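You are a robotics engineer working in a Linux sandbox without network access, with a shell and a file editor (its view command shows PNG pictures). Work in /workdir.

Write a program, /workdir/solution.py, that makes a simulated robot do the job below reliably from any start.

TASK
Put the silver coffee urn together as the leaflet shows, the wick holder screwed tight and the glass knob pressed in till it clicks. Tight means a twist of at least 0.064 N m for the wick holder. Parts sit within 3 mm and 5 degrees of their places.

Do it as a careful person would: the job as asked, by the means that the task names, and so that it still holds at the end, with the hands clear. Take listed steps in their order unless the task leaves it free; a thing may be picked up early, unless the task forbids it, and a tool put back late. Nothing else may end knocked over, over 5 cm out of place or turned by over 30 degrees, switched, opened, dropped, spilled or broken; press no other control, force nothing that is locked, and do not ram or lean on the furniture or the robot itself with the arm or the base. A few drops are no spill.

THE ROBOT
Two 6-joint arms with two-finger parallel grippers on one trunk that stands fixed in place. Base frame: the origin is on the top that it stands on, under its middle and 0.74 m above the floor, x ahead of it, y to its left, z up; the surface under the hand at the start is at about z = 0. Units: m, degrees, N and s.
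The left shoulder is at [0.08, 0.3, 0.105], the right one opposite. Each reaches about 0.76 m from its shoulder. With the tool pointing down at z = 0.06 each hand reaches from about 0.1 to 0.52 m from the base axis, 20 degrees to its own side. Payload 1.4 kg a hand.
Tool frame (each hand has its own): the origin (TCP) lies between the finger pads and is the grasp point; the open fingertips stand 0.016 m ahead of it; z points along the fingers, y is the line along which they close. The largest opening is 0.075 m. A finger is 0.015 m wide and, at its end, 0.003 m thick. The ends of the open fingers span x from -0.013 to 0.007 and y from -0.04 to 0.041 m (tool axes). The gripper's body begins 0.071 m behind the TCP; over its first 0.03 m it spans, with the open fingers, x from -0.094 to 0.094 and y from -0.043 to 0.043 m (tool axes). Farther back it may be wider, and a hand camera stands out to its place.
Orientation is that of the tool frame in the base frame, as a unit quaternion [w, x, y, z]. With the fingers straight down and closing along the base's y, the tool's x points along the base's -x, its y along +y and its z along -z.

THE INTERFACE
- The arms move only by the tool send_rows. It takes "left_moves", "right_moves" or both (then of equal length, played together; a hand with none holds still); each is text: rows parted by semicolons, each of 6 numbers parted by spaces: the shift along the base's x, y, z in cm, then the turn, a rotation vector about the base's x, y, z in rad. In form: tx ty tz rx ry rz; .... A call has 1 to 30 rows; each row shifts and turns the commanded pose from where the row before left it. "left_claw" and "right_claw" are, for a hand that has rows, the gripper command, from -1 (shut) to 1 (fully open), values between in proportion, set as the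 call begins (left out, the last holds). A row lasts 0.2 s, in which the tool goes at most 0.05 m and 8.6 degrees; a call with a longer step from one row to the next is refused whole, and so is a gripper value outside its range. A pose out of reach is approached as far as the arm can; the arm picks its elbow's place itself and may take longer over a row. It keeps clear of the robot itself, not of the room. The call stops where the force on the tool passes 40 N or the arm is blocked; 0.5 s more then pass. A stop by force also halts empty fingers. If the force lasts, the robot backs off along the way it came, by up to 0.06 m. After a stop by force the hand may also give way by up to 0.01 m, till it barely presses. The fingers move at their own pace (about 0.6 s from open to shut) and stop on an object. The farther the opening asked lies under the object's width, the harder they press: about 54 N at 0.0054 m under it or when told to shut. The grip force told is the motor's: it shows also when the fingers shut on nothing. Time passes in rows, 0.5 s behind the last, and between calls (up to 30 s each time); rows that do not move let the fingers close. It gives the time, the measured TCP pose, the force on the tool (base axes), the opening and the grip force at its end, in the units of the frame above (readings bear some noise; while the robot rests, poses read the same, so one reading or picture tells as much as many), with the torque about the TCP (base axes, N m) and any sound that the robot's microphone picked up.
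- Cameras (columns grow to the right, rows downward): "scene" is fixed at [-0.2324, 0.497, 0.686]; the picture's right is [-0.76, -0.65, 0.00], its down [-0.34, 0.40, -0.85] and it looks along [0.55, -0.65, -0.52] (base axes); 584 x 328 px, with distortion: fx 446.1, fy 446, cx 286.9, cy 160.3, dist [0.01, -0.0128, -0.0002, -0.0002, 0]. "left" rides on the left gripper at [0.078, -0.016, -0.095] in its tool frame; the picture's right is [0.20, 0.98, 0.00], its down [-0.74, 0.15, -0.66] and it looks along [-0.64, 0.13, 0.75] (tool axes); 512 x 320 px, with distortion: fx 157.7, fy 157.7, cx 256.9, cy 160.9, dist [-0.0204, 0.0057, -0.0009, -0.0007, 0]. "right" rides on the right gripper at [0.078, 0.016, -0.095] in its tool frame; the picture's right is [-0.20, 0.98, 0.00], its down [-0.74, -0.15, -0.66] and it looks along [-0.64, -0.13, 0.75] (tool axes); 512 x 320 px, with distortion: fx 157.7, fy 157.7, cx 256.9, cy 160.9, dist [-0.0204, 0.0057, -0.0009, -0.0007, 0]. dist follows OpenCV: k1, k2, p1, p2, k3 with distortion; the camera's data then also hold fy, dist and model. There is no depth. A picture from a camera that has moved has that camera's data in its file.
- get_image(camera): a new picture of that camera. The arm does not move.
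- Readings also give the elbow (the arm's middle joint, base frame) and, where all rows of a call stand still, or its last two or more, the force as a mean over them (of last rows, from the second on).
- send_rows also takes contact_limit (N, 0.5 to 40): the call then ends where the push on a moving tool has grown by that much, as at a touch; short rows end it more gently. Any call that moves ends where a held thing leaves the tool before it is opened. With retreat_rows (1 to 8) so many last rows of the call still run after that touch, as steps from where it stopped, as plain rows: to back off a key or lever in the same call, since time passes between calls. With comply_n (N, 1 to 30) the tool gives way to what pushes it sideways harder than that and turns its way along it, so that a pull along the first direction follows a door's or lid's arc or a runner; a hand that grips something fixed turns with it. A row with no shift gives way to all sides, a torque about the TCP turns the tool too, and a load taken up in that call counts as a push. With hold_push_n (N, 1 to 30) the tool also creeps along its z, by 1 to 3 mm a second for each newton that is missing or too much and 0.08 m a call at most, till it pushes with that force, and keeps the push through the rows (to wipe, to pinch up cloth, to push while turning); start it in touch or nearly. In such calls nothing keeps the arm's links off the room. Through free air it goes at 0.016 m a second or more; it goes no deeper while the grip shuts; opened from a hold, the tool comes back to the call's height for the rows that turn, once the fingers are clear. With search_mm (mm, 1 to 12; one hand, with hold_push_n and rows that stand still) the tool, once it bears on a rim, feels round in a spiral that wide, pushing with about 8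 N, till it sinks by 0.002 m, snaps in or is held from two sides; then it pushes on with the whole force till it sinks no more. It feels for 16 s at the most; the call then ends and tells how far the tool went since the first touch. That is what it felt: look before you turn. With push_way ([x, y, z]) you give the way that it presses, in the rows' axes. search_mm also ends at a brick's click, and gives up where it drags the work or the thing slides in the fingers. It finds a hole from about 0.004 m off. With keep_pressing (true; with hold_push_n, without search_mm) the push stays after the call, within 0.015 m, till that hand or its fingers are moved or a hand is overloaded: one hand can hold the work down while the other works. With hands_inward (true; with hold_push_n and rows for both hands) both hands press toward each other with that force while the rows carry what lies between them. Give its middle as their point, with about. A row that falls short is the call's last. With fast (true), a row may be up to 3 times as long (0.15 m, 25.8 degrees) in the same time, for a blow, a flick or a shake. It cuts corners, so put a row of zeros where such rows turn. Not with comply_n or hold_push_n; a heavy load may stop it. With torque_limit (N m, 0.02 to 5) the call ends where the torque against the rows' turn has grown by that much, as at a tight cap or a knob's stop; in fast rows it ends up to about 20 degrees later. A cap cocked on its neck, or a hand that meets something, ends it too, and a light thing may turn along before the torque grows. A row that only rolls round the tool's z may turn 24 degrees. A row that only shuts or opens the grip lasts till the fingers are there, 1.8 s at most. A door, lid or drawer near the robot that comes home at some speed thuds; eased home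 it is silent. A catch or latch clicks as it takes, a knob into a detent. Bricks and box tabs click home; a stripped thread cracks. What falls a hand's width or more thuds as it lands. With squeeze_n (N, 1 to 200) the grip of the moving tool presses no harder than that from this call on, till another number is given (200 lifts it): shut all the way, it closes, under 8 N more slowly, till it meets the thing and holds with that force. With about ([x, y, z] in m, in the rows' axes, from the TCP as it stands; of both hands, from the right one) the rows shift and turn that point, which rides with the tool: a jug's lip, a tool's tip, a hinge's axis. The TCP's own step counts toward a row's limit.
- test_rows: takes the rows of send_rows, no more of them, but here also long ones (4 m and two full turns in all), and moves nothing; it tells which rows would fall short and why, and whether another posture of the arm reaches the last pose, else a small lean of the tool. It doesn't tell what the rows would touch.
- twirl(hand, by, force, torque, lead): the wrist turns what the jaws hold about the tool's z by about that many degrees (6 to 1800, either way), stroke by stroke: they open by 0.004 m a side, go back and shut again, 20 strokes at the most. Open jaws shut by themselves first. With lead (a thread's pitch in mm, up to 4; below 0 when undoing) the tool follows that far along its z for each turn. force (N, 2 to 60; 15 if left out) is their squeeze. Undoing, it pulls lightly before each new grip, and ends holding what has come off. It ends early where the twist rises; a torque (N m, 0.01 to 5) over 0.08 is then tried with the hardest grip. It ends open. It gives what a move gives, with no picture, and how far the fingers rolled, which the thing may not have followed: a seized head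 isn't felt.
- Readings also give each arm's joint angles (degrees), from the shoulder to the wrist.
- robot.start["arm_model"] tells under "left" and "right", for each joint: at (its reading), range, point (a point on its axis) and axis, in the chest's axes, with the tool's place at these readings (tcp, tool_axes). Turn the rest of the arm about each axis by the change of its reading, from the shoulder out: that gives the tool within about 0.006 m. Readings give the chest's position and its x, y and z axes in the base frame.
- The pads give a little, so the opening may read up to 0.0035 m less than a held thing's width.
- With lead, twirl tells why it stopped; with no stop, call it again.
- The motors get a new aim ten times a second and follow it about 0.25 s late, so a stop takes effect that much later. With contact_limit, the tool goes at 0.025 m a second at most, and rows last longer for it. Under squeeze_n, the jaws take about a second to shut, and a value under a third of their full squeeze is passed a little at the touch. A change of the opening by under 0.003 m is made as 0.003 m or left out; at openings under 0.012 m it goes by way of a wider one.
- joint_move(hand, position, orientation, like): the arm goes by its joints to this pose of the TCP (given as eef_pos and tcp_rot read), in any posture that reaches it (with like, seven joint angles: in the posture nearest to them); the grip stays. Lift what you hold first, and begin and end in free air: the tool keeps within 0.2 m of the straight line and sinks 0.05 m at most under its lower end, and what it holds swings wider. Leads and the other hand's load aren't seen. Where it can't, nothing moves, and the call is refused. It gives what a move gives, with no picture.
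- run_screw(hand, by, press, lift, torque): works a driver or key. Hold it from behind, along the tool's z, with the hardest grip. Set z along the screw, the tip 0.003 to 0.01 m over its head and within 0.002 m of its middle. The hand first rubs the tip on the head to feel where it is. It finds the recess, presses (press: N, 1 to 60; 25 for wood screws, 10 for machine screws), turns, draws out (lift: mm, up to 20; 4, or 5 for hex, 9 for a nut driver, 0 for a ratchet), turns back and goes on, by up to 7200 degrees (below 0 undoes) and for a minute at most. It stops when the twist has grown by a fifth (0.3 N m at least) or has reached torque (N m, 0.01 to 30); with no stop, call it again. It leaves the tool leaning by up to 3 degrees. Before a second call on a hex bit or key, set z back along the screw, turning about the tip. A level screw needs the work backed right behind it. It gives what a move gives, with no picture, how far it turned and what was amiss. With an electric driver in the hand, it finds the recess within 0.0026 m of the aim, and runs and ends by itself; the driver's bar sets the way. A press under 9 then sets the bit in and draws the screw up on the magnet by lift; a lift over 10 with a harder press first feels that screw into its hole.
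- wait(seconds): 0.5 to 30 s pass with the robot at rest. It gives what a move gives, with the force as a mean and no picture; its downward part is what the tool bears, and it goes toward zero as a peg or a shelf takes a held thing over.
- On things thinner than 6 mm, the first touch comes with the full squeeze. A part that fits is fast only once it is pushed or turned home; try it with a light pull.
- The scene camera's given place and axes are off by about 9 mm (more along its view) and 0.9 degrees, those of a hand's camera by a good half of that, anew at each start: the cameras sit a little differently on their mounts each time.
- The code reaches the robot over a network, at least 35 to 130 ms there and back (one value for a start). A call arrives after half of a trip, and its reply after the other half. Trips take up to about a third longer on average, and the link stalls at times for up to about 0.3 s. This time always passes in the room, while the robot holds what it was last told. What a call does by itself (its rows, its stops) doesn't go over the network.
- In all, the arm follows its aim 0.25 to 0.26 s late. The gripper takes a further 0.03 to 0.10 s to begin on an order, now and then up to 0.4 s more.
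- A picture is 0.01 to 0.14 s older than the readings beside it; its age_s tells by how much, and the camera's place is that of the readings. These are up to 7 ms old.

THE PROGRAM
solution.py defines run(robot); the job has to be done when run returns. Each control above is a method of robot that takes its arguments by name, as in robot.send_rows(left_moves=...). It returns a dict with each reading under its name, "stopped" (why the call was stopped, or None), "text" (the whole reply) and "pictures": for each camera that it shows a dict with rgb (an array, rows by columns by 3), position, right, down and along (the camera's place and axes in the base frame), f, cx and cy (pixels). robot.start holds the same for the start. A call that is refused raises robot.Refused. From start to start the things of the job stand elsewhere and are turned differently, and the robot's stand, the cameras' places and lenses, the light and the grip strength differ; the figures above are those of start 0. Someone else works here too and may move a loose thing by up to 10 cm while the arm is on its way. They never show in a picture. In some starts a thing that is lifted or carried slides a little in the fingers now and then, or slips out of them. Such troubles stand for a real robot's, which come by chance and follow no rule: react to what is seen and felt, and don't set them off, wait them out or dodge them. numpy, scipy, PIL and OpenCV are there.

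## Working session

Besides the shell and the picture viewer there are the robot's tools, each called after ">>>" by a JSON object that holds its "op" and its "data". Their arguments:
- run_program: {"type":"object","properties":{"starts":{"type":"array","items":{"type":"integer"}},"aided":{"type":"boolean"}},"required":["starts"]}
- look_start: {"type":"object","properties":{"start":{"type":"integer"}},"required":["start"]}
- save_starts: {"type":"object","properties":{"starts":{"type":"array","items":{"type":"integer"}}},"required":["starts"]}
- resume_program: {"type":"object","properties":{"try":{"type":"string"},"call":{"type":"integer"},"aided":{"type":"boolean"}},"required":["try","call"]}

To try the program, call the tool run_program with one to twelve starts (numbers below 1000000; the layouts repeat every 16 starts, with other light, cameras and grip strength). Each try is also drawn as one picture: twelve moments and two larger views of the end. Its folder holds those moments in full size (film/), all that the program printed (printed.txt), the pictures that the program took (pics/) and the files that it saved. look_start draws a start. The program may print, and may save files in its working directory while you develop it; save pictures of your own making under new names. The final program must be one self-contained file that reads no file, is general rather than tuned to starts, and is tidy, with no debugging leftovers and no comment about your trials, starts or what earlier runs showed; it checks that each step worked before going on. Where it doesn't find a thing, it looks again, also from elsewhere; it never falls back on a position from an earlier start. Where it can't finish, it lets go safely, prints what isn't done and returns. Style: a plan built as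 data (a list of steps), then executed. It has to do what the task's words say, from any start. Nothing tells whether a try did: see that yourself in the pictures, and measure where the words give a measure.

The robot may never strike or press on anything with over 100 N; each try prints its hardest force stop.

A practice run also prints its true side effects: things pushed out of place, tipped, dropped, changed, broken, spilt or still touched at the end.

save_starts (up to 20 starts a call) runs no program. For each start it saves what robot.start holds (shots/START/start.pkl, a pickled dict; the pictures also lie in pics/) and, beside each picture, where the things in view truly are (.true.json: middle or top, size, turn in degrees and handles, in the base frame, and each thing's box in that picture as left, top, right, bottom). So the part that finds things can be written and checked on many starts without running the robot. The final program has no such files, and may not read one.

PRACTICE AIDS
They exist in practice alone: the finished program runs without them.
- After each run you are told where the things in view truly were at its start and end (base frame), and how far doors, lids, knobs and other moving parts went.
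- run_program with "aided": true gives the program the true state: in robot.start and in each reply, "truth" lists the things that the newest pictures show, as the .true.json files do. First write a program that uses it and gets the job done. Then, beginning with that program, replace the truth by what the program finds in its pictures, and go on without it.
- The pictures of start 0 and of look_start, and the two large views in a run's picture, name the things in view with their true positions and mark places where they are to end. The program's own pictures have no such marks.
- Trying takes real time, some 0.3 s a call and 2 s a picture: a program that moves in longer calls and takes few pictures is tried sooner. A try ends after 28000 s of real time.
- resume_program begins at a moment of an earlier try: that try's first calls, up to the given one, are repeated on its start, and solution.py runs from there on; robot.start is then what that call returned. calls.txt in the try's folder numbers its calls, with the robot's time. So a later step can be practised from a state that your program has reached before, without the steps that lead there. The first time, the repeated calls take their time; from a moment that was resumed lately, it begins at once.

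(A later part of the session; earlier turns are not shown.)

```bash
cd /workdir/dev && head -c 29000 job.py
```

```text
from plan import *  #DEV

# ------------------------------------------------------------------ the job
PLAN = [
    ("survey", "table"),
    ("place", "burner"),
    ("place", "wick holder"),
    ("screw", "wick holder"),
    ("place", "stand"),
    ("place", "pot"),
    ("place", "stem"),
    ("place", "basket"),
    ("place", "spreader"),
    ("place", "lid"),
    ("place", "knob"),
    ("press", "knob"),
    ("leave", "urn"),
]
Seat = namedtuple("Seat", "base height entry hover")
# The part that gives a seat its place. Then, in mm: the seat's height over that part's foot, the lift from the seat
# at which the close fit begins, and the lift at which the part is brought over the seat.
SEATS = {
    "burner": Seat("plinth", 8, 6, 25),
    "wick holder": Seat("burner", 25.3, 5, 24),
    "stand": Seat("plinth", 8, 6, 63),
    "pot": Seat("stand", 55.7, 5, 24),
    "stem": Seat("pot", 5.5, 9, 102),
    "basket": Seat("pot", 45.5, 49, 68),
    "spreader": Seat("pot", 77.8, 17, 36),
    "lid": Seat("pot", 82.7, 5, 31),
    "knob": Seat("lid", 28, 5, 24),
}
THREAD, THREAD_PITCH, TIGHT, ROLL_FRICTION = 720, 0.002, 0.064, 0.065
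PROBES = [np.zeros(3)] + [radius * rot("z", angle)[0] for radius, count in ((0.0014, 6), (0.0027, 8)) for angle in np.arange(count) * 360 / count]
# Tool poses about an arm's base: degrees inward, radius, height, then turn, pitch and roll of the tool.
SWEEP = [(0, 0.30, 0.155, 0, 6), (-20, 0.29, 0.16, 20, 8), (-25, 0.20, 0.165, 10, 3), (0, 0.18, 0.165, 0, 3), (25, 0.18, 0.165, 0, 3),
         (50, 0.19, 0.165, -5, 3), (55, 0.29, 0.16, -15, 8), (28, 0.30, 0.16, 0, 8), (28, 0.30, 0.20, -25, 25), (50, 0.32, 0.22, -45, 35, 10),
         (55, 0.26, 0.26, -35, 42, -20), (30, 0.24, 0.28, -10, 42, -25), (5, 0.23, 0.25, 25, 35, -10), (-15, 0.26, 0.22, 40, 35, 15),
         (-5, 0.32, 0.2, 25, 50, 30), (10, 0.31, 0.28, 0, 55, 10), (35, 0.34, 0.2, -15, 55, -15), (20, 0.26, 0.18, 10, 25, 20)]
OUTER_SWEEP = [(-65, 0.29, 0.16, 20, 8), (-45, 0.2, 0.165, 0, 3), (-40, 0.29, 0.16, -10, 8)]
PARKING = [(-20, 0.2, 0.17, 0, 5), (-45, 0.22, 0.17, 0, 5), (45, 0.22, 0.17, 0, 5), (-60, 0.22, 0.17, 0, 5)]
# Turn and pitch of the tool for a close look at a part, and for a look at the knob's silhouette.
CLOSE_LOOKS, LOW_LOOKS = [(-40, 15), (40, 15)], [(-70, 50), (-25, 50), (25, 50), (70, 50), (30, 0)]
IN_HAND = np.array([0.001, 0.001, 0.001, 0.03, 0.04, 0.03])
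IN_SEAT = np.array([0.001, 0.001, 0.0005, 0.003, 0.003, 0.003])
FINGERTIP = np.array([0.004, 0.0, 0.016])
SET_DOWN, SERVES, UPRIGHT = 0.025, 0.56, 25
ATTEMPTS = 6


class Job:
    def __init__(self, robot):
        self.link, self.scene = Link(robot), Scene()
        self.hands, self.built, self.places = list(self.link.hands.values()), ["plinth"], []
        self.busy, self.attempt, self.doubt, self.turned = self.hands[0], 0, False, 0

    # -- getting about

    def go(self, hand, joints, width=None):
        for stop in route(self.scene, hand, joints, max(width or 0, hand.width)):
            hand.follow(hand.arc(hand.joints, stop), width=width)

    def move(self, hand, goal):
        """Straight to a pose, the last of the way slowly."""
        gap = pose_gap(hand.tool, goal)[:3]
        if np.linalg.norm(gap) > 0.03:
            hand.steer(frame(None, 0.01 * unit(gap)) @ goal)
        return hand.glide(goal)

    def park(self, hand):
        for place in PARKING:
            joints = hand.solve(hand.polar(*place))
            if joints is not None and self.scene.gaps(hand, [joints], hand.width).min() > 0.04:
                if np.abs(joints - hand.joints).max() > 2:
                    self.go(hand, joints)
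                return

    def engage(self, hand):
        """Leaves the room to one hand."""
        for other in self.hands:
            if other is not hand:
                self.park(other)
        self.busy = hand

    def hands_for(self, name):
        """The hands, first the one that is nearer to a part and can also get to the urn."""
        urn = self.scene.poses["plinth"]
        part = self.scene.poses.get(name, urn)
        return sorted(self.hands, key=lambda hand: (hand.distance(urn) > SERVES, hand.distance(part)))

    def back_off(self, hand):
        """Straight up until the hand and its load are clear, or as far as the arm can."""
        start, goal = hand.tool, None
        for height in np.arange(0.02, 0.13, 0.005):
            joints = hand.solve(lifted(start, height))
            if joints is None:
                break
            goal = lifted(start, height)
            if self.scene.gaps(hand, [joints], hand.width, carried(hand)).min() > LEEWAY:
                break
        if goal is not None:
            hand.steer(goal)

    # -- looking

    def sweep(self, hand):
        """Views of the table from all over an arm's reach, a little different at each attempt."""
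        inward, views = -SIDE[hand.name] * hand.bearing(hand.tool[:3, 3]), []
        hand.follow(hand.arc(hand.joints, hand.solve(hand.polar(inward, 0.28, 0.16, 0, 6), -5)), width=WIDEST)
        for place in OUTER_SWEEP * int(inward < -45) + SWEEP:
            hand.follow(hand.arc(hand.joints, hand.solve(hand.polar(place[0] + 3 * self.attempt, *place[1:]), -5)))
            views.append(hand.look())
        hand.follow(hand.arc(hand.joints, hand.solve(hand.polar(*PARKING[0]), -5)))
        return views

    def survey(self, _):
        """Calibrates the arms and their cameras, and finds all the parts."""
        views = [view for hand in self.hands for view in self.sweep(hand)]
        self.take_stock(views, calibrate([hand.model for hand in self.hands], views))
        note_survey(self, views)  #LOG
        for name in BY_SIZE:
            if name not in self.scene.poses:
                self.find(name)

    def take_stock(self, views, landmarks):
        scene, tiles = Scene(landmarks), tiles_over(views, *WORK_AREA)
        plinth = scene.search("plinth", views, tiles, (-0.008, -0.003, 0.003, 0.008))
        if not plinth:
            raise Trouble("the plinth is not to be seen")
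        self.scene, scene.table = scene, plinth.pose[2, 3]
        scene.put("plinth", plinth.pose)
        for name in BY_SIZE:
            fit = scene.search(name, views, tiles, [scene.table + BOARD] + [scene.table] * (name in TINTS))
            if fit:
                scene.put(name, fit.pose)
        self.places = [pose[:3, 3] for pose in scene.poses.values() if slant(pose) < 4 and abs(pose[2, 3] - scene.table - BOARD) < 0.0035]

    def find(self, name):
        """Looks for a lost part, from near the place where it was last seen and then from everywhere."""
        scene, views = self.scene, []
        last = scene.poses.get(name, scene.poses["plinth"])
        for hand in sorted(self.hands, key=lambda hand: hand.distance(last)):
            self.engage(hand)
            stops = [hand.solve(hand.polar(place[0] + 3 * self.attempt, *place[1:])) for place in SWEEP + OUTER_SWEEP[1:]]
            stops = [joints for joints in stops if joints is not None and scene.gaps(hand, [joints], WIDEST).min() > 0.03]
            stops.sort(key=lambda joints: np.linalg.norm(hand.pose_at(joints)[:3, 3] - last[:3, 3]))
            for count, joints in enumerate(stops, 1):
                self.go(hand, joints, WIDEST)
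                views.append(hand.look())
                if count in (5, len(stops)):
                    fit = scene.search_round(name, views, last[:3, 3], 0.05 + 0.02 * len(views))
                    if fit and (fit.score > PLAIN or count == len(stops)):
                        return scene.put(name, fit.pose)
        raise Trouble(f"the {name} is not to be seen")

    def views_of(self, hand, name, wishes, width, aims):
        views = []
        self.engage(hand)
        for joints in stations(self.scene, hand, name, wishes, width, np.array(aims)):
            self.go(hand, joints, width)
            views.append(hand.look())
        return views

    def close_views(self, hand, name):
        aims = [(0.04 + 0.5 * SHAPES[name].radius + farther) * UP for farther in (0, 0.012, 0.025, 0.05, 0.08)]
        views = self.views_of(hand, name, CLOSE_LOOKS, opening(GRIPS[name][0]) if name in GRIPS else WIDEST, aims)
        self.watch([other for other in self.scene.poses if other != name and other not in self.built], views)
        return views

    def watch(self, names, views):
        """Follows loose parts that have been moved, as far as the views show them."""
        scene = self.scene
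        for name in names:
            middle = middle_of(name, scene.poses[name])
            near = best_views(views, middle, 2, 0.3)
            if near and scene.refit(name, scene.poses[name], near, 3 * KNOWN).score < 0.25:
                fit = scene.search_round(name, views, middle, 0.11, fallen=False)
                if fit and fit.score > PLAIN:
                    note("WATCH", name, middle * 1000, middle_of(name, fit.pose) * 1000, round(fit.score, 2))  #LOG
                    scene.put(name, fit.pose)

    def measure(self, name, views):
        """Fits a part near where it is believed to be; tells how well it fits."""
        scene, pose = self.scene, self.scene.poses[name]
        fit = scene.fit(name, variants(name, pose), views)
        if name in SEATS and self.from_home(name, pose) < 0.02:
            home = self.home(name)
            guess = frame(levelled(pose, home[:3, 2])[:3, :3], home[:3, 3])
            seated = scene.refit(name, guess, views, IN_SEAT)
            note("   free %.2f tilt %.1f, seated %.2f" % (fit.score, slant(fit.pose), seated.score))  #LOG
            fit = seated if seated.score > max(fit.score - 0.04, CONVINCING) else fit
        if name in FOLD:
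            fit.pose = fit_turn(SHAPES[name], fit.pose, views, range(0, FOLD[name], 3))
        note_fit(self, "inspect", name, fit, views, pose)  #LOG
        if fit.score > CONVINCING:
            scene.put(name, fit.pose)
        return fit.score

    def locate(self, name, hand=None):
        """Takes a close look at a part, wherever it has got to; returns the hand that did."""
        scene = self.scene
        scene.refuted[name] = []
        for _ in range(5):
            before = middle_of(name, scene.poses[name])
            looker = hand or min(self.hands_for(name), key=lambda hand: hand.distance(scene.poses[name]) > SERVES)
            views = self.close_views(looker, name)
            score = self.measure(name, views)
            other = scene.search_round(name, views, before, 0.12) if score < 0.45 else None
            if other and other.score > max(score + 0.08, 0.38):
                scene.put(name, other.pose)
            elif score <= CONVINCING:
                scene.refuted[name].append(before)
                self.find(name)
            elif np.linalg.norm(middle_of(name, scene.poses[name]) - before) < 0.015:
                return looker
        raise Trouble(f"the {name} can't be made out")

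    def study(self, hand, name):
        """Sees from its silhouettes how the knob lies; tells whether that is beyond doubt."""
        aims = [hand.model.mount[:3, 3] + distance * rot("y", -20)[:, 2] for distance in (0.06, 0.07, 0.085, 0.1, 0.13, 0.16)]
        views = self.views_of(hand, name, LOW_LOOKS, WIDEST, aims)
        pose, score, lead = fit_knob(middle_of(name, self.scene.poses[name]), views)
        note_knob(self, views, pose, score, lead)  #LOG
        self.scene.put(name, pose)
        return lead > 0.01

    def check_hold(self, hand, view):
        """Sees how the part now lies in the fingers."""
        name, shape, screens = hand.held, SHAPES[hand.held], self.scene.screens(hand.held)
        if not hand.holds:
            raise Trouble(f"the {name} has slipped out")
        if in_sight(shape, hand.hold, view, hand.model.mount, screens):
            pad = frame(None, (0, 0, hand.grip.depth / 1000))
            slides = [(0, 0), (0, 0.002), (0, 0.004), (0, 0.007), (-4, 0), (4, 0), (-9, 0), (9, 0), (-16, 0), (16, 0)]
            fits = [Fit(shape, pad @ frame(rot("y", angle), way * UP) @ inverse(pad) @ hand.hold, [view], IN_HAND, screens, held=True)
                    for angle, way in slides if angle == 0 or not shape.glass]
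            fit = max(fits, key=lambda fit: fit.score - 0.04 * (fit is not fits[0]))
            note_fit(self, "held", name, fit, [view], hand.hold)  #LOG
            if fit.score > 0.25:
                hand.hold = fit.pose

    def resight(self, hand, target):
        """Corrects the hold and the place of the urn from a picture taken with the next part in hand; returns the new target."""
        scene, base, view = self.scene, SEATS[hand.held].base, hand.look()
        self.check_hold(hand, view)
        screens = scene.screens(base) + [(SHAPES[hand.held], view.tool @ hand.hold)]
        fit = Fit(SHAPES[base], scene.poses[base], [view], KNOWN, screens)
        note_fit(self, "base", base, fit, [view], scene.poses[base])  #LOG
        if fit.score < 0.25:
            raise Trouble(f"the {base} is not where it was")
        self.shift(self.built, middle_of(base, fit.pose) - middle_of(base, scene.poses[base]))
        return frame(target[:3, :3], self.goal(hand.held)[:3, 3])

    def shift(self, names, way):
        for name in names:
            self.scene.put(name, frame(None, way) @ self.scene.poses[name])

    # -- the seats

    def home(self, name):
        return self.scene.poses[SEATS[name].base] @ frame(None, SEATS[name].height / 1000 * UP)

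    def from_home(self, name, pose):
        return np.linalg.norm(middle_of(name, pose) - middle_of(name, self.home(name)))

    def goal(self, name):
        """The upright pose from which a part, lifted, is right at the mouth of its seat."""
        entry = SEATS[name].entry / 1000
        return lifted(levelled(self.home(name) @ frame(None, entry * UP)), -entry)

    def seat_targets(self, name):
        return [(0, self.goal(name) @ frame(rot("z", turn))) for turn in range(0, 360, 90 if name == "pot" else 10)]

    def seated(self, name):
        pose, home = self.scene.poses[name], self.home(name)
        gap = middle_of(name, pose) - middle_of(name, home)
        note_seat(self, name, SEATS[name].base, gap, slant(pose, home))  #LOG
        return np.linalg.norm(gap[:2]) < 0.004 and -0.008 < gap[2] < 0.0035 and slant(pose, home) < 3 + 0.1 / SHAPES[name].radius

    # -- handling

    def spots_for(self, hand, name):
        user = hand if hand.distance(self.scene.poses["plinth"]) < SERVES else self.hands_for("plinth")[0]
        return free_spots(self.scene, self.places, name, user)

    def grasp_for(self, hand, name, direct):
        """The best grasp for putting a part in directly, or else for setting it down in a better way; or None."""
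        scene, tilt = self.scene, slant(self.scene.poses[name])
        if direct:
            return best_grasp(scene, hand, name, True, lambda hold: self.seat_targets(name), SEATS[name].hover / 1000)
        spots = self.spots_for(hand, name)
        return best_grasp(scene, hand, name, False, lambda hold: spot_targets(hand, name, hold, spots, max(tilt - 20, 15)), SET_DOWN)

    def choose(self, name, ready, moved=False):
        """The hand and the grasp for a part, and whether they will put it in directly."""
        ways = product(self.hands_for(name), (True, False) if ready else (False,))
        for hand, direct in sorted(ways, key=lambda way: moved and not way[1]):
            grasp = self.grasp_for(hand, name, direct)
            if grasp:
                return hand, grasp, direct
        raise Trouble(f"there is no way to take the {name}")

    def close_on(self, hand, name, grasp):
        scene, shape, pose = self.scene, SHAPES[name], self.scene.poses[name]
        self.go(hand, hand.reach(approach(pose, grasp, HOVER)), opening(grasp.grip))
        hand.glide(approach(pose, grasp, 0.02))
        view = hand.look()
        if in_sight(shape, pose, view, view.pose, scene.screens(name)):
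            fit = scene.refit(name, pose, [view], KNOWN)
            note_fit(self, "hover", name, fit, [view], pose)  #LOG
            if fit.score < 0.25:
                raise Trouble(f"the {name} is not where it was")
            scene.put(name, fit.pose)
        hand.settle(approach(scene.poses[name], grasp, 0), 0.0008, 3)
        self.pinch(hand, name, grasp.grip, grasp.grip.squeeze)

    def pinch(self, hand, name, grip, squeeze):
        hand.grip = grip
        hand.jaws(0.0, squeeze_n=squeeze)
        if not hand.holds:
            raise Trouble(f"the fingers have missed the {name}")

    def take(self, hand, name, grasp):
        note("grasp", name, hand.name, grasp.grip.span, "pitch", grasp.pitch, hand.solve(approach(self.scene.poses[name], grasp, 0)))  #LOG
        self.close_on(hand, name, grasp)
        hand.held, hand.hold = name, inverse(hand.tool) @ self.scene.poses.pop(name)
        hand.hold[1, 3] = inverse(grasp_pose(grasp))[1, 3]
        self.built, self.link.sounds, self.turned = [other for other in self.built if other != name], "", 0
        self.back_off(hand)
        self.check_hold(hand, hand.look())

    def carry(self, hand, targets, rise):
        """Brings the held part over the most convenient of the targets, and returns that one."""
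        price, target = best_placing(self.scene, hand, hand.grip, hand.hold, targets, rise, strict=False)
        if target is None:
            raise Trouble(f"the {hand.name} hand can't set the {hand.held} down")
        note("placing", hand.held, round(price, 2), "tilt %.0f" % slant(target), target[:3, 3] * 1000, hand.solve(target @ inverse(hand.hold)))  #LOG
        self.go(hand, hand.reach(lifted(target, rise) @ inverse(hand.hold)))
        return target

    def descend(self, hand, goal, lift, entry=0.0):
        """Lowers the hand from a lift over the goal until its load is borne; returns the lift that is left."""
        firm = 0.003 + 0.02 * MASS.get(hand.held, 0)
        while lift > -0.012 - firm:
            lift -= 0.005 if lift > entry - 0.004 or lift < 0.004 else min(0.014, lift + 0.001)
            borne = -hand.glide(lifted(goal, lift))[2] > firm
            note_gap(hand, goal)  #LOG
            if borne:
                break
        return hand.tool[2, 3] - goal[2, 3]

    def insert(self, hand, target):
        """Lowers the held part into its seat, and feels round for the seat if the part stands on a rim."""
        name = hand.held
        entry = SEATS[name].entry / 1000
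        for offset in PROBES:
            self.move(hand, lifted(target, entry + 0.004) @ inverse(hand.hold))
            target = self.resight(hand, target)
            goal = frame(None, offset) @ target @ inverse(hand.hold)
            hand.settle(lifted(goal, entry + 0.003), 0.0005)
            note_gap(hand, goal)  #LOG
            left = self.descend(hand, goal, entry + 0.003, entry)
            note("LEFT", name, offset * 1000, round(left * 1000, 1))  #LOG
            if left < min(0.55 * entry, 0.005):
                return
        raise Trouble(f"the {name} doesn't go into its seat")

    def let_go(self, hand):
        hand.ease()
        self.scene.put(hand.held, hand.tool @ hand.hold)
        hand.held, hand.trim = None, np.zeros(6)
        hand.jaws(opening(hand.grip, 0.009))
        self.back_off(hand)

    def set_aside(self, hand):
        """Sets the held part down on a free spot, as upright as the hold allows."""
        targets = spot_targets(hand, hand.held, hand.hold, self.spots_for(hand, hand.held), 180)
        goal = self.carry(hand, targets, SET_DOWN) @ inverse(hand.hold)
        hand.settle(lifted(goal, 0.012), 0.001, 3)
        self.descend(hand, goal, 0.012)
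        self.let_go(hand)

    def fetch(self, name):
        """Takes a part so that it can be put in; returns the hand, or None if the part is home already."""
        hand, moves = None, 0
        for _ in range(8):
            looker = self.locate(name, hand)
            if self.seated(name):
                return None
            sure = not SHAPES[name].glass or self.from_home(name, self.scene.poses[name]) > 0.03 and (self.study(looker, name) or moves > 1)
            hand, grasp, direct = self.choose(name, sure and slant(self.scene.poses[name]) < UPRIGHT, moves > 0)
            if hand is looker:
                self.take(hand, name, grasp)
                if direct:
                    return hand
                self.set_aside(hand)
                moves += 1
        raise Trouble(f"the {name} can't be taken the right way")

    def check_seat(self, hand, name):
        if self.measure(name, self.close_views(hand, name)) <= CONVINCING or not self.seated(name):
            raise Trouble(f"the {name} doesn't sit right")

    # -- the steps

    def place(self, name):
        """Puts a part into its seat, unless it is seen to be there."""
        hand = self.fetch(name)
        if hand:
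            target = self.carry(hand, self.seat_targets(name), SEATS[name].hover / 1000)
            self.insert(hand, self.resight(hand, target))
            self.let_go(hand)
            self.check_seat(hand, name)
        self.built += [name] * (name not in self.built)

    def screw(self, name):
        """Turns the part on, stroke by stroke. A push gives the loose burner the friction to take the twist."""
        if self.attempt:
            self.place(name)
        scene, hand, grip = self.scene, self.busy, GRIPS[name][0]
        axis, width = frame(rot("z", hand.bearing(scene.poses[name][:3, 3])), self.goal(name)[:3, 3]), opening(grip, 0.01)

        def tool(angle, turned, height=0.0):
            return lifted(axis, height - THREAD_PITCH * min(turned, THREAD) / 360) @ grasp_pose(Grasp(grip, angle, 0, 1))

        free = [strain(scene, hand, tool(angle, THREAD, 0.03), tool(angle, THREAD), width, self.built) < np.inf for angle in range(-80, 81, 10)]
        start, end = 10 * ((free[8:] + [False]).index(False) - 1), -10 * ((free[8::-1] + [False]).index(False) - 1)
        if start - end < 60:
            raise Trouble(f"the {hand.name} hand has no room to turn the {name}")
        self.go(hand, hand.reach(tool(start, self.turned, 0.03)), width)
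        for _ in range((THREAD + 900) // (start - end)):
            hand.settle(tool(start, self.turned), 0.001, 3)
            self.pinch(hand, name, grip, 200)
            twist = self.stroke(hand, tool, start, end)
            hand.ease()
            hand.jaws(width)
            if twist > 2 * TIGHT:
                print(f"the {name} is tight: {twist:.2f} N m after {self.turned} degrees")
                scene.put(name, lifted(axis, -THREAD_PITCH * THREAD / 360))
                return self.back_off(hand)
            hand.follow([hand.reach(tool(angle, self.turned)) for angle in np.linspace(end, start, (start - end) // 7 + 2)[1:]])
        raise Trouble(f"the {name} doesn't get tight")

    def stroke(self, hand, tool, start, end):
        """One turn of the wrist under a push that grows toward the thread's end; returns the twist that has lasted."""
        push = 6 if self.turned < THREAD - 150 else min(16 + max(self.turned - THREAD - 200, 0) / 60, 28)
        offset, twists = hand.motors - hand.reach(tool(start, self.turned)), [0] * 4
        hand.send([hand.motors + hand.leaning(hand.motors, push * share) for share in (0.25, 0.5, 0.75, 1)])
        stride = 20 if push > 6 else start - end
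        for angle in range(start, end, -stride):
            turn = min(stride, angle - end)
            path = [hand.reach(tool(angle - part, self.turned + part)) + offset for part in np.linspace(0, turn, turn // 6 + 2)[1:]]
            hand.send([motors + hand.leaning(motors, push) for motors in path])
            self.turned += turn
            twists.append(hand.twist - ROLL_FRICTION)
            if sorted(twists[-4:])[1] > 2 * TIGHT:
                break
        note("stroke", self.turned, push, np.round(twists[4:], 2).tolist())  #LOG
        return sorted(twists[-4:])[1]

    def press(self, name):
        """Pushes the knob till it clicks. A knob that twice fails to is taken off and put on anew."""
        if self.attempt and not self.link.clicked:
            if self.attempt % 2 == 0:
                self.locate(name)
                hand, grasp, _ = self.choose(name, False)
                self.take(hand, name, grasp)
                self.set_aside(hand)
            self.place(name)
        hand = self.busy
        if not self.link.clicked:
            self.push(hand, name)
            hand.ease()
            self.back_off(hand)
        self.check_seat(hand, name)

    def push(self, hand, name):
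        """Pushes on a part's top with shut fingers, ever harder, until it clicks."""
        top = apply(self.goal(name), SHAPES[name].height * UP)
        options = [((pitch / 20)**2, frame(tool_axes(hand.bearing(top), pitch), top) @ frame(None, -FINGERTIP)) for pitch in range(10, 60, 5)]
        goal = cheapest(options, lambda tool: strain(self.scene, hand, lifted(tool, SET_DOWN), tool, 0.0, [name]))[1]
        if goal is None:
            raise Trouble(f"the {hand.name} hand can't get at the top of the {name}")
        self.go(hand, hand.reach(lifted(goal, SET_DOWN)), 0.0)
        hand.settle(lifted(goal, 0.005), 0.0007)
        left = self.descend(hand, goal, 0.005)
        note("TOUCH", round(left * 1000, 1), hand.joints, 180 - slant(goal))  #LOG
        if abs(left) > 0.005:
            raise Trouble(f"the fingers have missed the {name}")
        motors = hand.motors.copy()
        for force in range(4, 38, 3):
            hand.send([motors + hand.leaning(motors, force - less) for less in (1.5, 0)])
            note("N", force); note_gap(hand, goal)  #LOG
            if self.link.clicked:
                return print(f"the {name} has clicked in at about {force} N")
            if np.linalg.norm(pose_gap(hand.tool, goal)[:2]) > 0.006:
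                break
        raise Trouble(f"the {name} doesn't click")

    def leave(self, _):
        for hand in self.hands:
            self.park(hand)

    # -- troubles

    def note_fall(self, hand):
        """Guesses where a part that has slipped out is: in its seat if it was over it, else under the hand."""
        name, pose = hand.held, hand.tool @ hand.hold
        spot = np.r_[middle_of(name, pose)[:2], self.scene.table + BOARD]
        if np.linalg.norm((spot - self.home(name)[:3, 3])[:2]) < 0.025:
            self.scene.put(name, frame(levelled(pose)[:3, :3], self.home(name)[:3, 3]))
        else:
            self.scene.put(name, SHAPES[name].laid((levelled(pose) if slant(pose) < 45 else pose)[:3, :3], spot))
        hand.held, hand.trim = None, np.zeros(6)

    def free_hands(self):
        """Gets the hands out of whatever they are in; what one still holds is set down."""
        for hand in self.hands:
            if hand.held and not hand.holds:
                self.note_fall(hand)
            if self.scene.gaps(hand, [hand.joints], hand.width, carried(hand)).min() < LEEWAY:
                hand.ease()
                if not hand.held and hand.width > 0.002:
                    hand.jaws(hand.width + 0.008)
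                self.back_off(hand)
            if hand.held:
                self.doubt = True
                self.set_aside(hand)

    def review(self):
        """Looks whether the urn is still where and as it was left."""
        before = middle_of("plinth", self.scene.poses["plinth"])
        self.locate("plinth")
        self.shift(self.built[1:], middle_of("plinth", self.scene.poses["plinth"]) - before)
        if self.built[-1] not in ("plinth", "wick holder"):
            self.place(self.built[-1])

    def perform(self, action, name):
        """Tries a step, and tries it again after a trouble; tells whether it is done."""
        for self.attempt in range(ATTEMPTS):
            try:
                if self.attempt:
                    self.free_hands()
                if self.doubt:
                    self.doubt = False
                    self.review()
                getattr(self, action)(name)
                return True
            except Trouble as trouble:
                print(f"{action} the {name}: {trouble}")
                note("TROUBLE", action, name, trouble); peek(name); checkpoint(self, "trouble")  #LOG
        return False

    def give_up(self, steps):
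        try:
            self.free_hands()
            self.leave("urn")
        except Trouble as trouble:
            print(trouble)
        print("not done:", ", ".join(f"{action} the {name}" for action, name in steps))


def run(robot):
    job = Job(robot)
    for k, step in enumerate(PLAN):
        if not job.perform(*step):
            return job.give_up(PLAN[k:])
    print("the urn is put together")
```

```bash
cd /workdir/dev && cat shapes.py fit.py scan.py glass.py
```

```text
from grip import *  #DEV

# -------------------------------------------------------------- part shapes
# Half sections (radius, height, and how well the corner shows as a line), in mm, anticlockwise.
SECTIONS = {
    "plinth": [[(0, 0, 0), (60.6, 0, 0), (61.3, 5.1, 1), (59.2, 8, 0), (43.3, 8, 0), (43.3, 11.8, 1), (41.4, 14, 1), (25.1, 14, 1),
                (23.1, 11.8, 1), (23, 8, 0), (0, 8, 0)]],
    "burner": [[(0, 0, 0), (22.4, 0, 0), (22.3, 16.6, 0.5), (20.2, 18.7, 0), (5, 20.7, 0), (4.7, 30, 0.5), (0, 30, 0)]],
    "wick holder": [[(0, 0, 0), (13, 0, 0), (13.1, 10, 1), (4.5, 13, 0), (4.5, 16, 0), (3.8, 16, 0), (3.8, 20.7, 0), (0, 21, 0)]],
    "stand": [[(44.2, 0, 0), (49.4, 0, 0), (49, 5.3, 1), (43.8, 5.5, 1)],
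              [(30.3, 49, 0), (35.4, 49.3, 0), (36, 62, 1), (32, 62, 0.5), (30.5, 59.5, 1)]],
    "pot": [[(0, 0, 0), (29.8, 0, 0), (30, 5, 0), (35.7, 5, 0), (41.4, 22, 0), (42, 77, 0), (43.5, 78.3, 0), (42.9, 80, 0),
             (42.9, 86.7, 1), (39.7, 86.6, 1), (39.8, 18, 0), (30, 12, 0), (18.8, 3, 1), (0, 3, 0)]],
    "stem": [[(0, 0, 0), (17.3, 0.7, 0), (18, 3, 1), (2.6, 11, 0), (2.6, 37.5, 0), (8.4, 37.8, 0), (9, 40, 1), (2.6, 40, 0),
              (2.6, 87, 0), (1.1, 90, 0), (0, 90, 0)]],
    "basket": [[(3, 0, 0), (29.7, 0, 0), (30, 32, 1), (28.1, 32, 1), (28, 2, 0), (6.4, 2, 0), (6.5, 32, 1), (3.1, 32, 1)]],
    "spreader": [[(3, 0, 0), (30.8, 0, 0), (31.1, 3, 1), (6.5, 3, 0), (6.5, 13, 1), (3, 13, 1)]],
    "lid": [[(0, 0, 0), (38.7, 0, 0), (39, 4, 0), (43, 4.2, 0), (43.5, 6.8, 1), (13.2, 22.2, 0), (13.4, 32.8, 1), (9.9, 32.8, 1),
             (9.5, 24, 0), (0, 24, 0)]],
    "knob": [[(0, 0, 0), (8.2, 0, 0), (8.2, 7, 0), (13.3, 7, 0), (13.3, 20, 0), (8.2, 27, 0), (0, 27, 0)]],
}
# Legs, handles and tap: thickness (radius), bearings about the axis, and middle line (radius, height).
TUBES = {
    "stand": [(2.8, (45, 135, 225, 315), [(38, 52), (40.5, 46), (44.5, 38), (44, 28), (43, 18), (45, 11), (46.5, 5)])],
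    "pot": [(3.3, (90, 270), [(44.5, 71), (51, 76), (55, 79), (63, 76), (66, 68), (65, 57.5), (61, 50), (54, 42), (45, 36)]),
            (3.0, (0,), [(44, 23.5), (62, 23), (70, 20), (73, 14)]),
            (2.2, (0,), [(56.5, 28), (56.5, 42.5)])],
}
FOLD = {"stand": 90, "pot": 360}


def along_line(corners, spacing):
    """Evenly spaced points on a polyline, and its direction there."""
    run = np.r_[0, np.cumsum(np.linalg.norm(np.diff(corners, axis=0), axis=1))]
    marks = np.linspace(0, run[-1], int(run[-1] / spacing) + 2)
    points = np.column_stack([np.interp(marks, run, column) for column in np.transpose(corners)])
    way = np.gradient(points, axis=0)
    return points, way / np.linalg.norm(way, axis=1, keepdims=True)


class Shape:
    """A solid of revolution about z, with the tubes that stand out from it."""

    def __init__(self, name):
        loops = [np.array(loop, float) * (0.001, 0.001, 1) for loop in SECTIONS[name]]
        self.corner, self.marked = np.vstack(loops)[:, :2], np.vstack(loops)[:, 2]
        self.side = np.vstack([np.roll(loop, -1, 0) - loop for loop in loops])[:, :2]
        self.length = np.linalg.norm(self.side, axis=1)
        self.normal = self.side[:, ::-1] * (1, -1) / self.length[:, None]
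        before = np.concatenate([np.roll(block, 1) for block in np.split(np.arange(len(self.side)), np.cumsum([len(l) for l in loops])[:-1])])
        self.normal_before = self.normal[before]
        self.convex = np.sum(self.normal_before * self.side, 1) < 0
        self.real = self.corner[:, 0] + np.abs(self.side[:, 0]) > 0
        self.radius, self.height = self.corner.max(0)
        self.middle, self.glass = np.array([0, 0, self.height / 2]), name == "knob"

        tubes = [np.zeros((0, 7))]
        for thickness, bearings, line in TUBES.get(name, ()):
            for bearing in bearings:
                points, way = along_line(np.insert(np.array(line) / 1000, 1, 0, axis=1) @ rot("z", -bearing), 0.003)
                tubes.append(np.column_stack([points, way, np.full(len(points), thickness / 1000)]))
        self.tube, self.tube_way, self.tube_radius = np.split(np.vstack(tubes), (3, 6), axis=1)

        solid = np.zeros((800, 400), np.uint8)
        cv2.fillPoly(solid, [np.int32(16 * (loop[:, :2] / 0.0005 + (0, 300))) for loop in loops], 1, shift=4)
        self.field = 0.0005 * (ndimage.distance_transform_edt(1 - solid) - ndimage.distance_transform_edt(solid))
        flat = np.vstack([along_line(loop[:, :2], 0.012)[0] for loop in loops] + [self.corner[self.convex]])
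        self.skin = np.vstack([[r * rot("z", angle)[0] + z * UP for angle in np.linspace(0, 360, int(r / 0.002) + 1, endpoint=False)]
                               for r, z in flat] + [self.tube[::2]])
        self.skin_radius = np.r_[np.zeros(len(self.skin) - len(self.tube[::2])), self.tube_radius[::2, 0]]

    def distance(self, points):
        """From points in the shape's frame to its surface; below zero inside."""
        cell = np.array([points[:, 2] / 0.0005 + 300, np.hypot(points[:, 0], points[:, 1]) / 0.0005])
        gap = ndimage.map_coordinates(self.field, cell, order=1, mode="nearest")
        near = np.flatnonzero(gap < 0.06)
        if len(self.tube) and len(near):
            gap[near] = np.minimum(gap[near], np.min(cdist(points[near], self.tube[::2]) - self.tube_radius[::2, 0], 1))
        return gap

    def resting_tilts(self):
        """The tilts at which the solid can lie on a flat top."""
        hull = ConvexHull(np.vstack([self.corner, self.corner * (-1, 1)]))
        lengths = np.linalg.norm(np.diff(hull.points[hull.simplices], axis=1)[:, 0], axis=1)
        return sorted({round(np.degrees(np.arccos(-face[1]))) for face in hull.equations[lengths > 0.0075]})

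    def laid(self, axes, spot):
        """The pose, with these axes, in which the solid has its middle over a spot and just touches it."""
        middle = axes @ self.middle
        return frame(axes, spot - (middle[0], middle[1], np.min(self.skin @ axes[2] - self.skin_radius)))

    def blocks(self, points, eye):
        """Which of the lines from points to an eye (both in the shape's frame) pass through the solid."""
        ray = (eye - points)[:, None, :]
        corner, side, (nr, nz) = self.corner[self.real], self.side[self.real], self.normal[self.real].T
        p = points[:, None, :]
        level, climb = nr * corner[:, 0] + nz * (corner[:, 1] - p[..., 2]), nz * ray[..., 2]
        a = nr**2 * np.sum(ray[..., :2]**2, -1) - climb**2
        b = nr**2 * np.sum(ray[..., :2] * p[..., :2], -1) + level * climb
        c = nr**2 * np.sum(p[..., :2]**2, -1) - level**2
        root = np.sqrt(np.maximum(b * b - a * c, 0))
        t = (-b + np.stack([root, -root])) / np.where(np.abs(a) < 1e-14, 1e-14, a)
        hit = p + t[..., None] * ray
        dr, dz = np.hypot(hit[..., 0], hit[..., 1]) - corner[:, 0], hit[..., 2] - corner[:, 1]
        along = (dr * side[:, 0] + dz * side[:, 1]) / np.sum(side**2, 1)
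        return np.any((t > 0) & (t < 1) & (along >= 0) & (along <= 1) & (np.abs(dr * nr + dz * nz) < 1e-5), (0, 2))

    def edges(self, eye, spacing):
        """Points, tangents and weights of the outline and of the marked corners that an eye sees."""
        range_, bearing = np.hypot(eye[0], eye[1]), np.arctan2(eye[1], eye[0])
        rings = np.flatnonzero((self.corner[:, 0] > 0.002) & (self.convex | (self.marked > 0)))
        counts = np.maximum(2 * np.pi * self.corner[rings, 0] / spacing, 8).astype(int)
        ring = np.repeat(rings, counts)
        turn = np.concatenate([(np.arange(n) + 0.5) * 2 * np.pi / n for n in counts])
        sight = np.column_stack([range_ * np.cos(turn), np.full(len(turn), eye[2])]) - self.corner[ring]
        front, front_before = np.sum(sight * self.normal[ring], 1) > 0, np.sum(sight * self.normal_before[ring], 1) > 0
        weight = np.where(front != front_before, 1.0 * self.convex[ring], self.marked[ring] * front)
        lift = self.normal[ring] + self.normal_before[ring]

        nr, nz = self.normal.T
        grazing = (nr * self.corner[:, 0] - nz * (eye[2] - self.corner[:, 1])) / np.where(np.abs(nr * range_) < 1e-9, 1e-9, nr * range_)
        walls = np.flatnonzero((np.abs(grazing) < 0.97) & (nr > 0.01) & self.real)
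        counts = np.rint(self.length[walls] / spacing).astype(int)
        wall = np.tile(np.repeat(walls, counts), 2)
        share = np.tile(np.concatenate([np.zeros(0)] + [(np.arange(n) + 0.5) / n for n in counts]), 2)
        wall_turn = np.arccos(grazing[wall]) * np.repeat([1, -1], len(wall) // 2)

        turn = bearing + np.r_[turn, wall_turn]
        out = np.column_stack([np.cos(turn), np.sin(turn)])

        def spun(flat):
            return np.column_stack([out * flat[:, :1], flat[:, 1]])
        points = spun(np.vstack([self.corner[ring], self.corner[wall] + share[:, None] * self.side[wall]]))
        tangents = spun(np.vstack([0 * lift, self.side[wall] / self.length[wall, None]]))
        tangents[:len(ring), :2] = out[:len(ring), ::-1] * (-1, 1)
        weight = np.r_[weight, np.ones(len(wall))]
        keep = np.flatnonzero(weight > 0)
        keep = keep[~self.blocks((points + 0.0003 * spun(np.vstack([lift, self.normal[wall]])))[keep], eye)]
        return points[keep], tangents[keep], weight[keep]

    def tube_edges(self, eye):
        """Points and tangents of the tubes' outlines."""
        aside = np.cross(self.tube_way, eye - self.tube)
        aside *= self.tube_radius / np.linalg.norm(aside, axis=1, keepdims=True)
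        points, tangents = np.vstack([self.tube + aside, self.tube - aside]), np.vstack([self.tube_way] * 2)
        keep = ~self.blocks(points, eye)
        return points[keep], tangents[keep]


SHAPES = {name: Shape(name) for name in SECTIONS}
MASS = {"burner": 0.06, "wick holder": 0.01, "stand": 0.13, "pot": 0.32, "stem": 0.03, "basket": 0.05, "spreader": 0.02, "lid": 0.085, "knob": 0.02}
from shapes import *  #DEV

# ------------------------------------------------------------- pose fitting
def prepare(view):
    """Adds the gripper's mask and the colour gradients, in units of what counts as a clear edge."""
    view.hidden = gripper_mask(view)
    smooth = cv2.GaussianBlur(view.rgb.astype(np.float32), (0, 0), 0.6)
    dx, dy = cv2.Scharr(smooth, -1, 1, 0) / 32, cv2.Scharr(smooth, -1, 0, 1) / 32
    tensor = np.dstack([(dx * dx).sum(2), (dx * dy).sum(2), (dy * dy).sum(2)])
    grain = np.percentile(tensor[..., 0] + tensor[..., 2], 30)
    view.tensor = tensor / np.float32(9 * grain + 25)
    return view


def edge_strength(view, pixels, normals):
    """How strongly the colour changes across, rather than along, a line through the pixels."""
    xx, xy, yy = np.moveaxis(cv2.remap(view.tensor, pixels.astype(np.float32), None, cv2.INTER_CUBIC), -1, 0)
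    nx, ny = normals[..., 0], normals[..., 1]
    across = xx * nx * nx + 2 * xy * nx * ny + yy * ny * ny
    return np.sqrt(np.maximum(across - 3 * (xx + yy - across), 0))


def outline(shape, pose, view, eye, screens=()):
    """Edge points of a shape that a camera at eye can see; screens are other solids in the base frame."""
    local = apply(inverse(pose), eye[:3, 3])
    points, tangents, weight = shape.edges(local, 2.5 * np.linalg.norm(local - shape.middle) / view.focal[0])
    ahead = apply(inverse(eye) @ pose, points)
    keep = view.sees(view.pixels(ahead), 3) & (ahead[:, 2] > 0.02)
    for other, place in screens:
        to_other = inverse(place) @ view.pose
        sight, centre = unit(ahead.mean(0)) if keep.any() else UP, apply(inverse(to_other), other.middle)
        if keep.any() and np.linalg.norm(np.cross(sight, centre)) < 2 * (other.radius + other.height + shape.radius):
            keep[keep] = ~other.blocks(apply(to_other, ahead[keep]), to_other[:3, 3])
    return points[keep], tangents[keep], weight[keep]


def in_sight(shape, pose, view, eye, screens):
    """Whether the most of a shape's outline is clear of other solids."""
    return len(outline(shape, pose, view, eye, screens)[0]) > 0.6 * len(outline(shape, pose, view, eye)[0]) + 4


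def drawn(view, to_camera, points, tangents):
    """Pixels of edge points, and the edge's normals in the picture."""
    ahead = apply(to_camera, points)
    pixels = view.pixels(ahead)
    run = view.pixels(ahead + 1e-5 * tangents @ to_camera[:3, :3].T) - pixels
    return pixels, run[:, ::-1] * (1, -1) / (np.linalg.norm(run, axis=1, keepdims=True) + 1e-12)


def match_edges(view, to_camera, points, tangents, reach):
    """For each model point: the edge's normal in the picture, the way (px) to the best edge near it, and its merit."""
    pixels, normals = drawn(view, to_camera, points, tangents)
    steps = np.arange(-np.ceil(5 * reach) - 1, np.ceil(5 * reach) + 2) / 2
    probes = pixels[:, None] + steps[:, None] * normals[:, None]
    strength = edge_strength(view, probes, normals[:, None]) * view.sees(probes, 0)
    left, mid, right = strength[:, :-2], strength[:, 1:-1], strength[:, 2:]
    way = steps[1:-1] + 0.25 * (left - right) / np.minimum(left - 2 * mid + right, -1e-6)
    merit = np.where((mid > left) & (mid >= right), mid**2 / (1 + mid**2) * np.exp(-0.5 * np.minimum((way / reach)**2, 50)), 0)
    rows, best = np.arange(len(points)), merit.argmax(1)
    return normals, np.clip(way[rows, best], steps[0], steps[-1]), merit[rows, best]


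class Fit:
    """A shape's pose, drawn to the edges in some views and held back by a prior. Edges don't tell how glass is turned."""

    def __init__(self, shape, pose, views, spread, screens=(), held=False, reaches=(2.5, 1.8, 1.2, 0.9, 0.7, 0.7)):
        eyes = [view.arm.mount if held else view.pose for view in views]
        firmness = np.diag((spread * np.repeat([1, 0.001 if shape.glass else 1], 3))**-2.0)
        self.pose, drift = pose, np.zeros(6)
        for k, reach in enumerate(reaches):
            if k % 3 == 0:
                outlines = [outline(shape, self.pose, view, eye, screens) for view, eye in zip(views, eyes)]
            centre = apply(self.pose, shape.middle)
            self.info, pull = firmness.copy(), -firmness @ drift
            self.merits, self.sizes = np.zeros(len(views)), np.zeros(len(views))
            for i, (view, eye, (points, tangents, weight)) in enumerate(zip(views, eyes, outlines)):
                if len(points) < 6:
                    continue
                normals, way, merit = match_edges(view, inverse(eye) @ self.pose, points, tangents, reach)
                placed = apply(self.pose, points)
                ahead = apply(inverse(eye), placed)
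                slope = np.column_stack([normals, -np.sum(normals * ahead[:, :2], 1) / ahead[:, 2]]) * view.focal[0] / ahead[:, 2:]
                slope = slope @ eye[:3, :3].T
                slope = np.hstack([slope, np.cross(placed - centre, slope)])
                trust = weight * merit / (reach + 0.3)**2
                self.info += slope.T @ (slope * trust[:, None])
                pull += slope.T @ (trust * way)
                self.merits[i], self.sizes[i] = weight @ merit, weight.sum()
            step = np.linalg.solve(self.info, pull)
            drift += step
            self.pose = frame(from_rotvec(step[3:]), centre + step[:3]) @ frame(None, -centre) @ self.pose
        self.score = self.merits.sum() / (self.sizes.sum() + 10)


def fit_turn(shape, pose, views, angles):
    """The pose turned about its axis, by one of the angles, so that its tubes lie on edges."""
    def score(angle):
        found, seen = 0.0, 10.0
        for view in views:
            to_camera = inverse(view.pose) @ pose @ frame(rot("z", angle))
            points, tangents = shape.tube_edges(inverse(to_camera)[:3, 3])
            if len(points):
                pixels, normals = drawn(view, to_camera, points, tangents)
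                strength, shown = edge_strength(view, pixels[None], normals[None])[0], view.sees(pixels)
                found, seen = found + shown @ (strength**2 / (1 + strength**2)), seen + shown.sum()
        return found / seen
    best = max(angles, key=score)
    return pose @ frame(rot("z", max(best + np.arange(-2, 2.1, 0.5), key=score)))
from fit import *  #DEV

# ------------------------------------------------------------ finding parts
BOARD = 0.008
DIRECTIONS, BRASS, COOL = 8, 8, 9
TINTS = {"burner": (BRASS, 0.012, 0.012), "wick holder": (BRASS, 0.006, 0.009), "knob": (COOL, 0.014, 0.007)}
TILE, GRID = 0.075, 0.0025


def clue_maps(view):
    """Undistorted maps of the lines in each direction, of brass and of cool colour."""
    if not hasattr(view, "clues"):
        grid = np.dstack(np.meshgrid(np.arange(view.size[0]), np.arange(view.size[1])))
        pixels = view.pixels(np.dstack([(grid - view.middle) / view.focal, np.ones(grid.shape[:2])])).astype(np.float32)
        usable = np.float32(view.sees(pixels))
        maps = []
        for angle in np.arange(DIRECTIONS) * np.pi / DIRECTIONS:
            strength = edge_strength(view, pixels, np.float32([np.cos(angle), np.sin(angle)]))
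            line = usable * strength**2 / (1 + strength**2)
            maps.append(cv2.GaussianBlur(line, (0, 0), 0.8) - 0.9 * cv2.GaussianBlur(line, (0, 0), 4))
        red, green, blue = np.moveaxis(cv2.remap(cv2.GaussianBlur(view.rgb.astype(np.float32), (0, 0), 1), pixels, None, cv2.INTER_LINEAR), -1, 0)
        total = red + green + blue + 30
        maps += [np.clip(((green - blue) / total - 0.1) / 0.06, 0, 1), np.clip(((blue - red) / total + 0.1) / 0.07, 0, 1)]
        view.clues, view.usable = np.float16(np.array(maps) * usable), usable
    return view.clues, view.usable


def gather(view, points, layers, shifts):
    """The clues under the points, and whether they are in sight, for each shift of them all."""
    clues, usable = clue_maps(view)
    lens = np.array([[view.focal[0], 0, view.middle[0] + 0.5], [0, view.focal[1], view.middle[1] + 0.5], [0, 0, 1]]) @ view.pose[:3, :3].T
    u, v, w = np.float32(lens @ (points - view.pose[:3, 3]).T)[:, None, :] + np.float32(lens @ shifts.T)[:, :, None]
    w = 1 / np.maximum(w, 0.01)
    index = np.clip(v * w, 0, view.size[1] - 1).astype(np.int32) * view.size[0] + np.clip(u * w, 0, view.size[0] - 1).astype(np.int32)
    return clues.take(index + layers * usable.size).astype(np.float32), usable.take(index)


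def tint_score(name, pose, views, shifts=np.zeros((1, 3))):
    """How far the part's colour is found inside it, and not around it."""
    if name not in TINTS:
        return np.ones(len(shifts))
    layer, height, radius = TINTS[name]
    circle = np.array([rot("z", angle)[0] for angle in range(0, 360, 45)])
    inside = apply(pose, radius * circle + height * UP)
    around = apply(pose, height * UP) + (SHAPES[name].radius + 0.009) * circle
    found, seen = np.sum([gather(view, np.vstack([inside, around]), layer, shifts) for view in views], 0).reshape(2, -1, 2, 8).sum(3)
    return np.maximum((found / (seen + 2)) @ (1, -1), 0)


def best_views(views, point, count, limit=0.42):
    """The views that see a point from nearest by and most from above."""
    def cost(view):
        sight = view.pose[:3, 3] - point
        halo = view.project(point + 0.025 * np.vstack([np.eye(3)[:2], -np.eye(3)[:2], 0 * UP]))
        return np.linalg.norm(sight) * (1.4 - 0.4 * unit(sight)[2]) / max(view.sees(halo).mean(), 0.01)**0.7
    return [view for price, _, view in sorted((cost(v), k, v) for k, v in enumerate(views))[:count] if price < limit]


def scan(name, rest, tiles):
    """Likely poses of a part, best first: the pose rest, shifted over tiles given as (middle, views)."""
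    shape, found = SHAPES[name], []
    steps = np.arange(-TILE / 2, TILE / 2, GRID)
    shifts = np.array([[x, y, 0] for x in steps for y in steps])
    for middle, views in tiles:
        pose = frame(None, (*middle, 0)) @ rest
        tint = tint_score(name, pose, views, shifts)
        if tint.max() < 0.25:
            continue
        total, count = np.zeros(len(shifts)), np.full(len(shifts), 40.0)
        for view in views:
            points, tangents, _ = shape.edges(apply(inverse(pose), view.pose[:3, 3]), shape.radius / 8)
            every = max(1, len(points) // 50)
            points, tangents = apply(pose, points[::every]), tangents[::every] @ pose[:3, :3].T
            run = view.project(points + 1e-4 * tangents) - view.project(points)
            layers = np.rint(np.arctan2(-run[:, 0], run[:, 1]) / np.pi * DIRECTIONS).astype(np.int32) % DIRECTIONS
            clues, seen = gather(view, points, layers, shifts)
            total, count = total + clues.sum(1), count + seen.sum(1)
        score = (total / count + 0.1 * (name in TINTS)) * tint
        found.append((score.max(), frame(None, shifts[score.argmax()]) @ pose))
    return sorted(found, key=lambda item: -item[0])


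def tiles_over(views, low, high):
    middles = [(x, y) for x in np.arange(low[0] + TILE / 2, high[0] + TILE / 2, TILE) for y in np.arange(low[1] + TILE / 2, high[1] + TILE / 2, TILE)]
    tiles = [(middle, best_views(views, np.r_[middle, 0.02], 4)) for middle in middles]
    return [tile for tile in tiles if tile[1]]
from scan import *  #DEV

# ----------------------------------------------------------- the glass knob
SPOKES = np.array([rot("z", angle)[:2, 0] for angle in range(0, 360, 5)])
RADII = np.arange(0.004, 0.022, 0.00025)
KNOB_RESTS = [rot("z", bearing) @ rot("y", tilt) for tilt in SHAPES["knob"].resting_tilts() for bearing in range(0, 360, 10 if tilt % 180 else 360)]


class Silhouette:
    """A view of the knob, unrolled about its middle: how well its outline would lie at each spoke and radius."""

    def __init__(self, view, middle):
        sight = middle - view.pose[:3, 3]
        aside = unit(np.cross(sight, view.pose[:3, 1]))
        self.axes, self.distance = np.array([aside, np.cross(unit(sight), aside), unit(sight)]), np.linalg.norm(sight)
        pixels = view.project(middle + RADII[:, None] * (SPOKES @ self.axes[:2])[:, None]).astype(np.float32)
        rgb = cv2.remap(view.rgb.astype(np.float32), pixels, None, cv2.INTER_LINEAR)
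        rgb = ndimage.gaussian_filter(rgb, (0.5, 1, 0), mode=("wrap", "nearest", "nearest"))
        hue = rgb / (rgb.sum(2, keepdims=True) + 30)
        glass, ground = np.median(hue[:, :16], (0, 1)), np.median(hue[:, 52:60], 1)[:, None]
        contrast = np.linalg.norm(glass - ground, axis=2)
        inside = np.clip(np.linalg.norm(hue - ground, axis=2) / np.maximum(contrast, 0.03) / 0.7, 0, 1)
        weight = np.clip(contrast / 0.05, 0, 1) * view.sees(pixels, 0)
        merit = np.cumsum((2 * inside - 1) * weight, 1) / 10
        self.merit = np.maximum(merit - merit.max(1, keepdims=True) + weight, 0)

    def profile(self, points):
        """The radius, along each spoke, of the outline of points given about the middle."""
        x, y, depth = self.axes @ points.T
        radii = np.zeros(len(SPOKES))
        spoke = np.rint(np.arctan2(y, x) / (2 * np.pi) * len(SPOKES)).astype(int) % len(SPOKES)
        np.maximum.at(radii, spoke, np.hypot(x, y) / (1 + depth / self.distance))
        return radii

    def match(self, profile, reach):
        """The best score of a profile that may shift and shrink a little, and that shift."""
        steps = np.arange(-reach, reach + 1e-6, 0.0004)
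        changes = np.array(list(product(steps, steps, (-0.0008, -0.0004, 0))))
        index = np.rint(np.interp(profile + changes[:, :2] @ SPOKES.T + changes[:, 2:], RADII, np.arange(len(RADII)))).astype(int)
        scores = self.merit[np.arange(len(SPOKES)), index].mean(1) - 0.015 * np.sum(changes[:, :2]**2, 1) / reach**2
        return scores.max(), changes[scores.argmax(), :2] @ self.axes[:2]


def fit_knob(middle, views):
    """The knob's pose, how well it fits, and its lead over the best pose of another tilt."""
    shape = SHAPES["knob"]
    section = along_line(shape.corner[1:-1], 0.0007)[0]
    skin = np.vstack([np.insert(np.vstack([section, shape.corner]), 1, 0, axis=1) @ rot("z", angle) for angle in range(0, 360, 4)]) - shape.middle

    def centred(profiles, reach):
        info, pull = 0.01 * np.eye(3), np.zeros(3)
        for silhouette, profile in zip(silhouettes, profiles):
            score, shift = silhouette.match(profile, reach)
            info, pull = info + score * silhouette.axes[:2].T @ silhouette.axes[:2], pull + score * shift
        return middle + np.linalg.solve(info, pull)

    silhouettes = [Silhouette(view, middle) for view in views]
    for reach in (0.004, 0.004, 0.002):
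        middle = centred([np.full(len(SPOKES), 0.0142)] * len(views), reach)
        silhouettes = [Silhouette(view, middle) for view in views]
    profiles = [[silhouette.profile(skin @ rest.T) for silhouette in silhouettes] for rest in KNOB_RESTS]
    scores = np.array([np.mean([s.match(profile, 0.0012)[0] for s, profile in zip(silhouettes, row)]) for row in profiles])
    best = scores.argmax()
    rival = max(score for score, rest in zip(scores, KNOB_RESTS) if abs(rest[2, 2] - KNOB_RESTS[best][2, 2]) > 0.01)
    return frame(KNOB_RESTS[best], centred(profiles[best], 0.0012)) @ frame(None, -shape.middle), scores[best], scores[best] - rival
```

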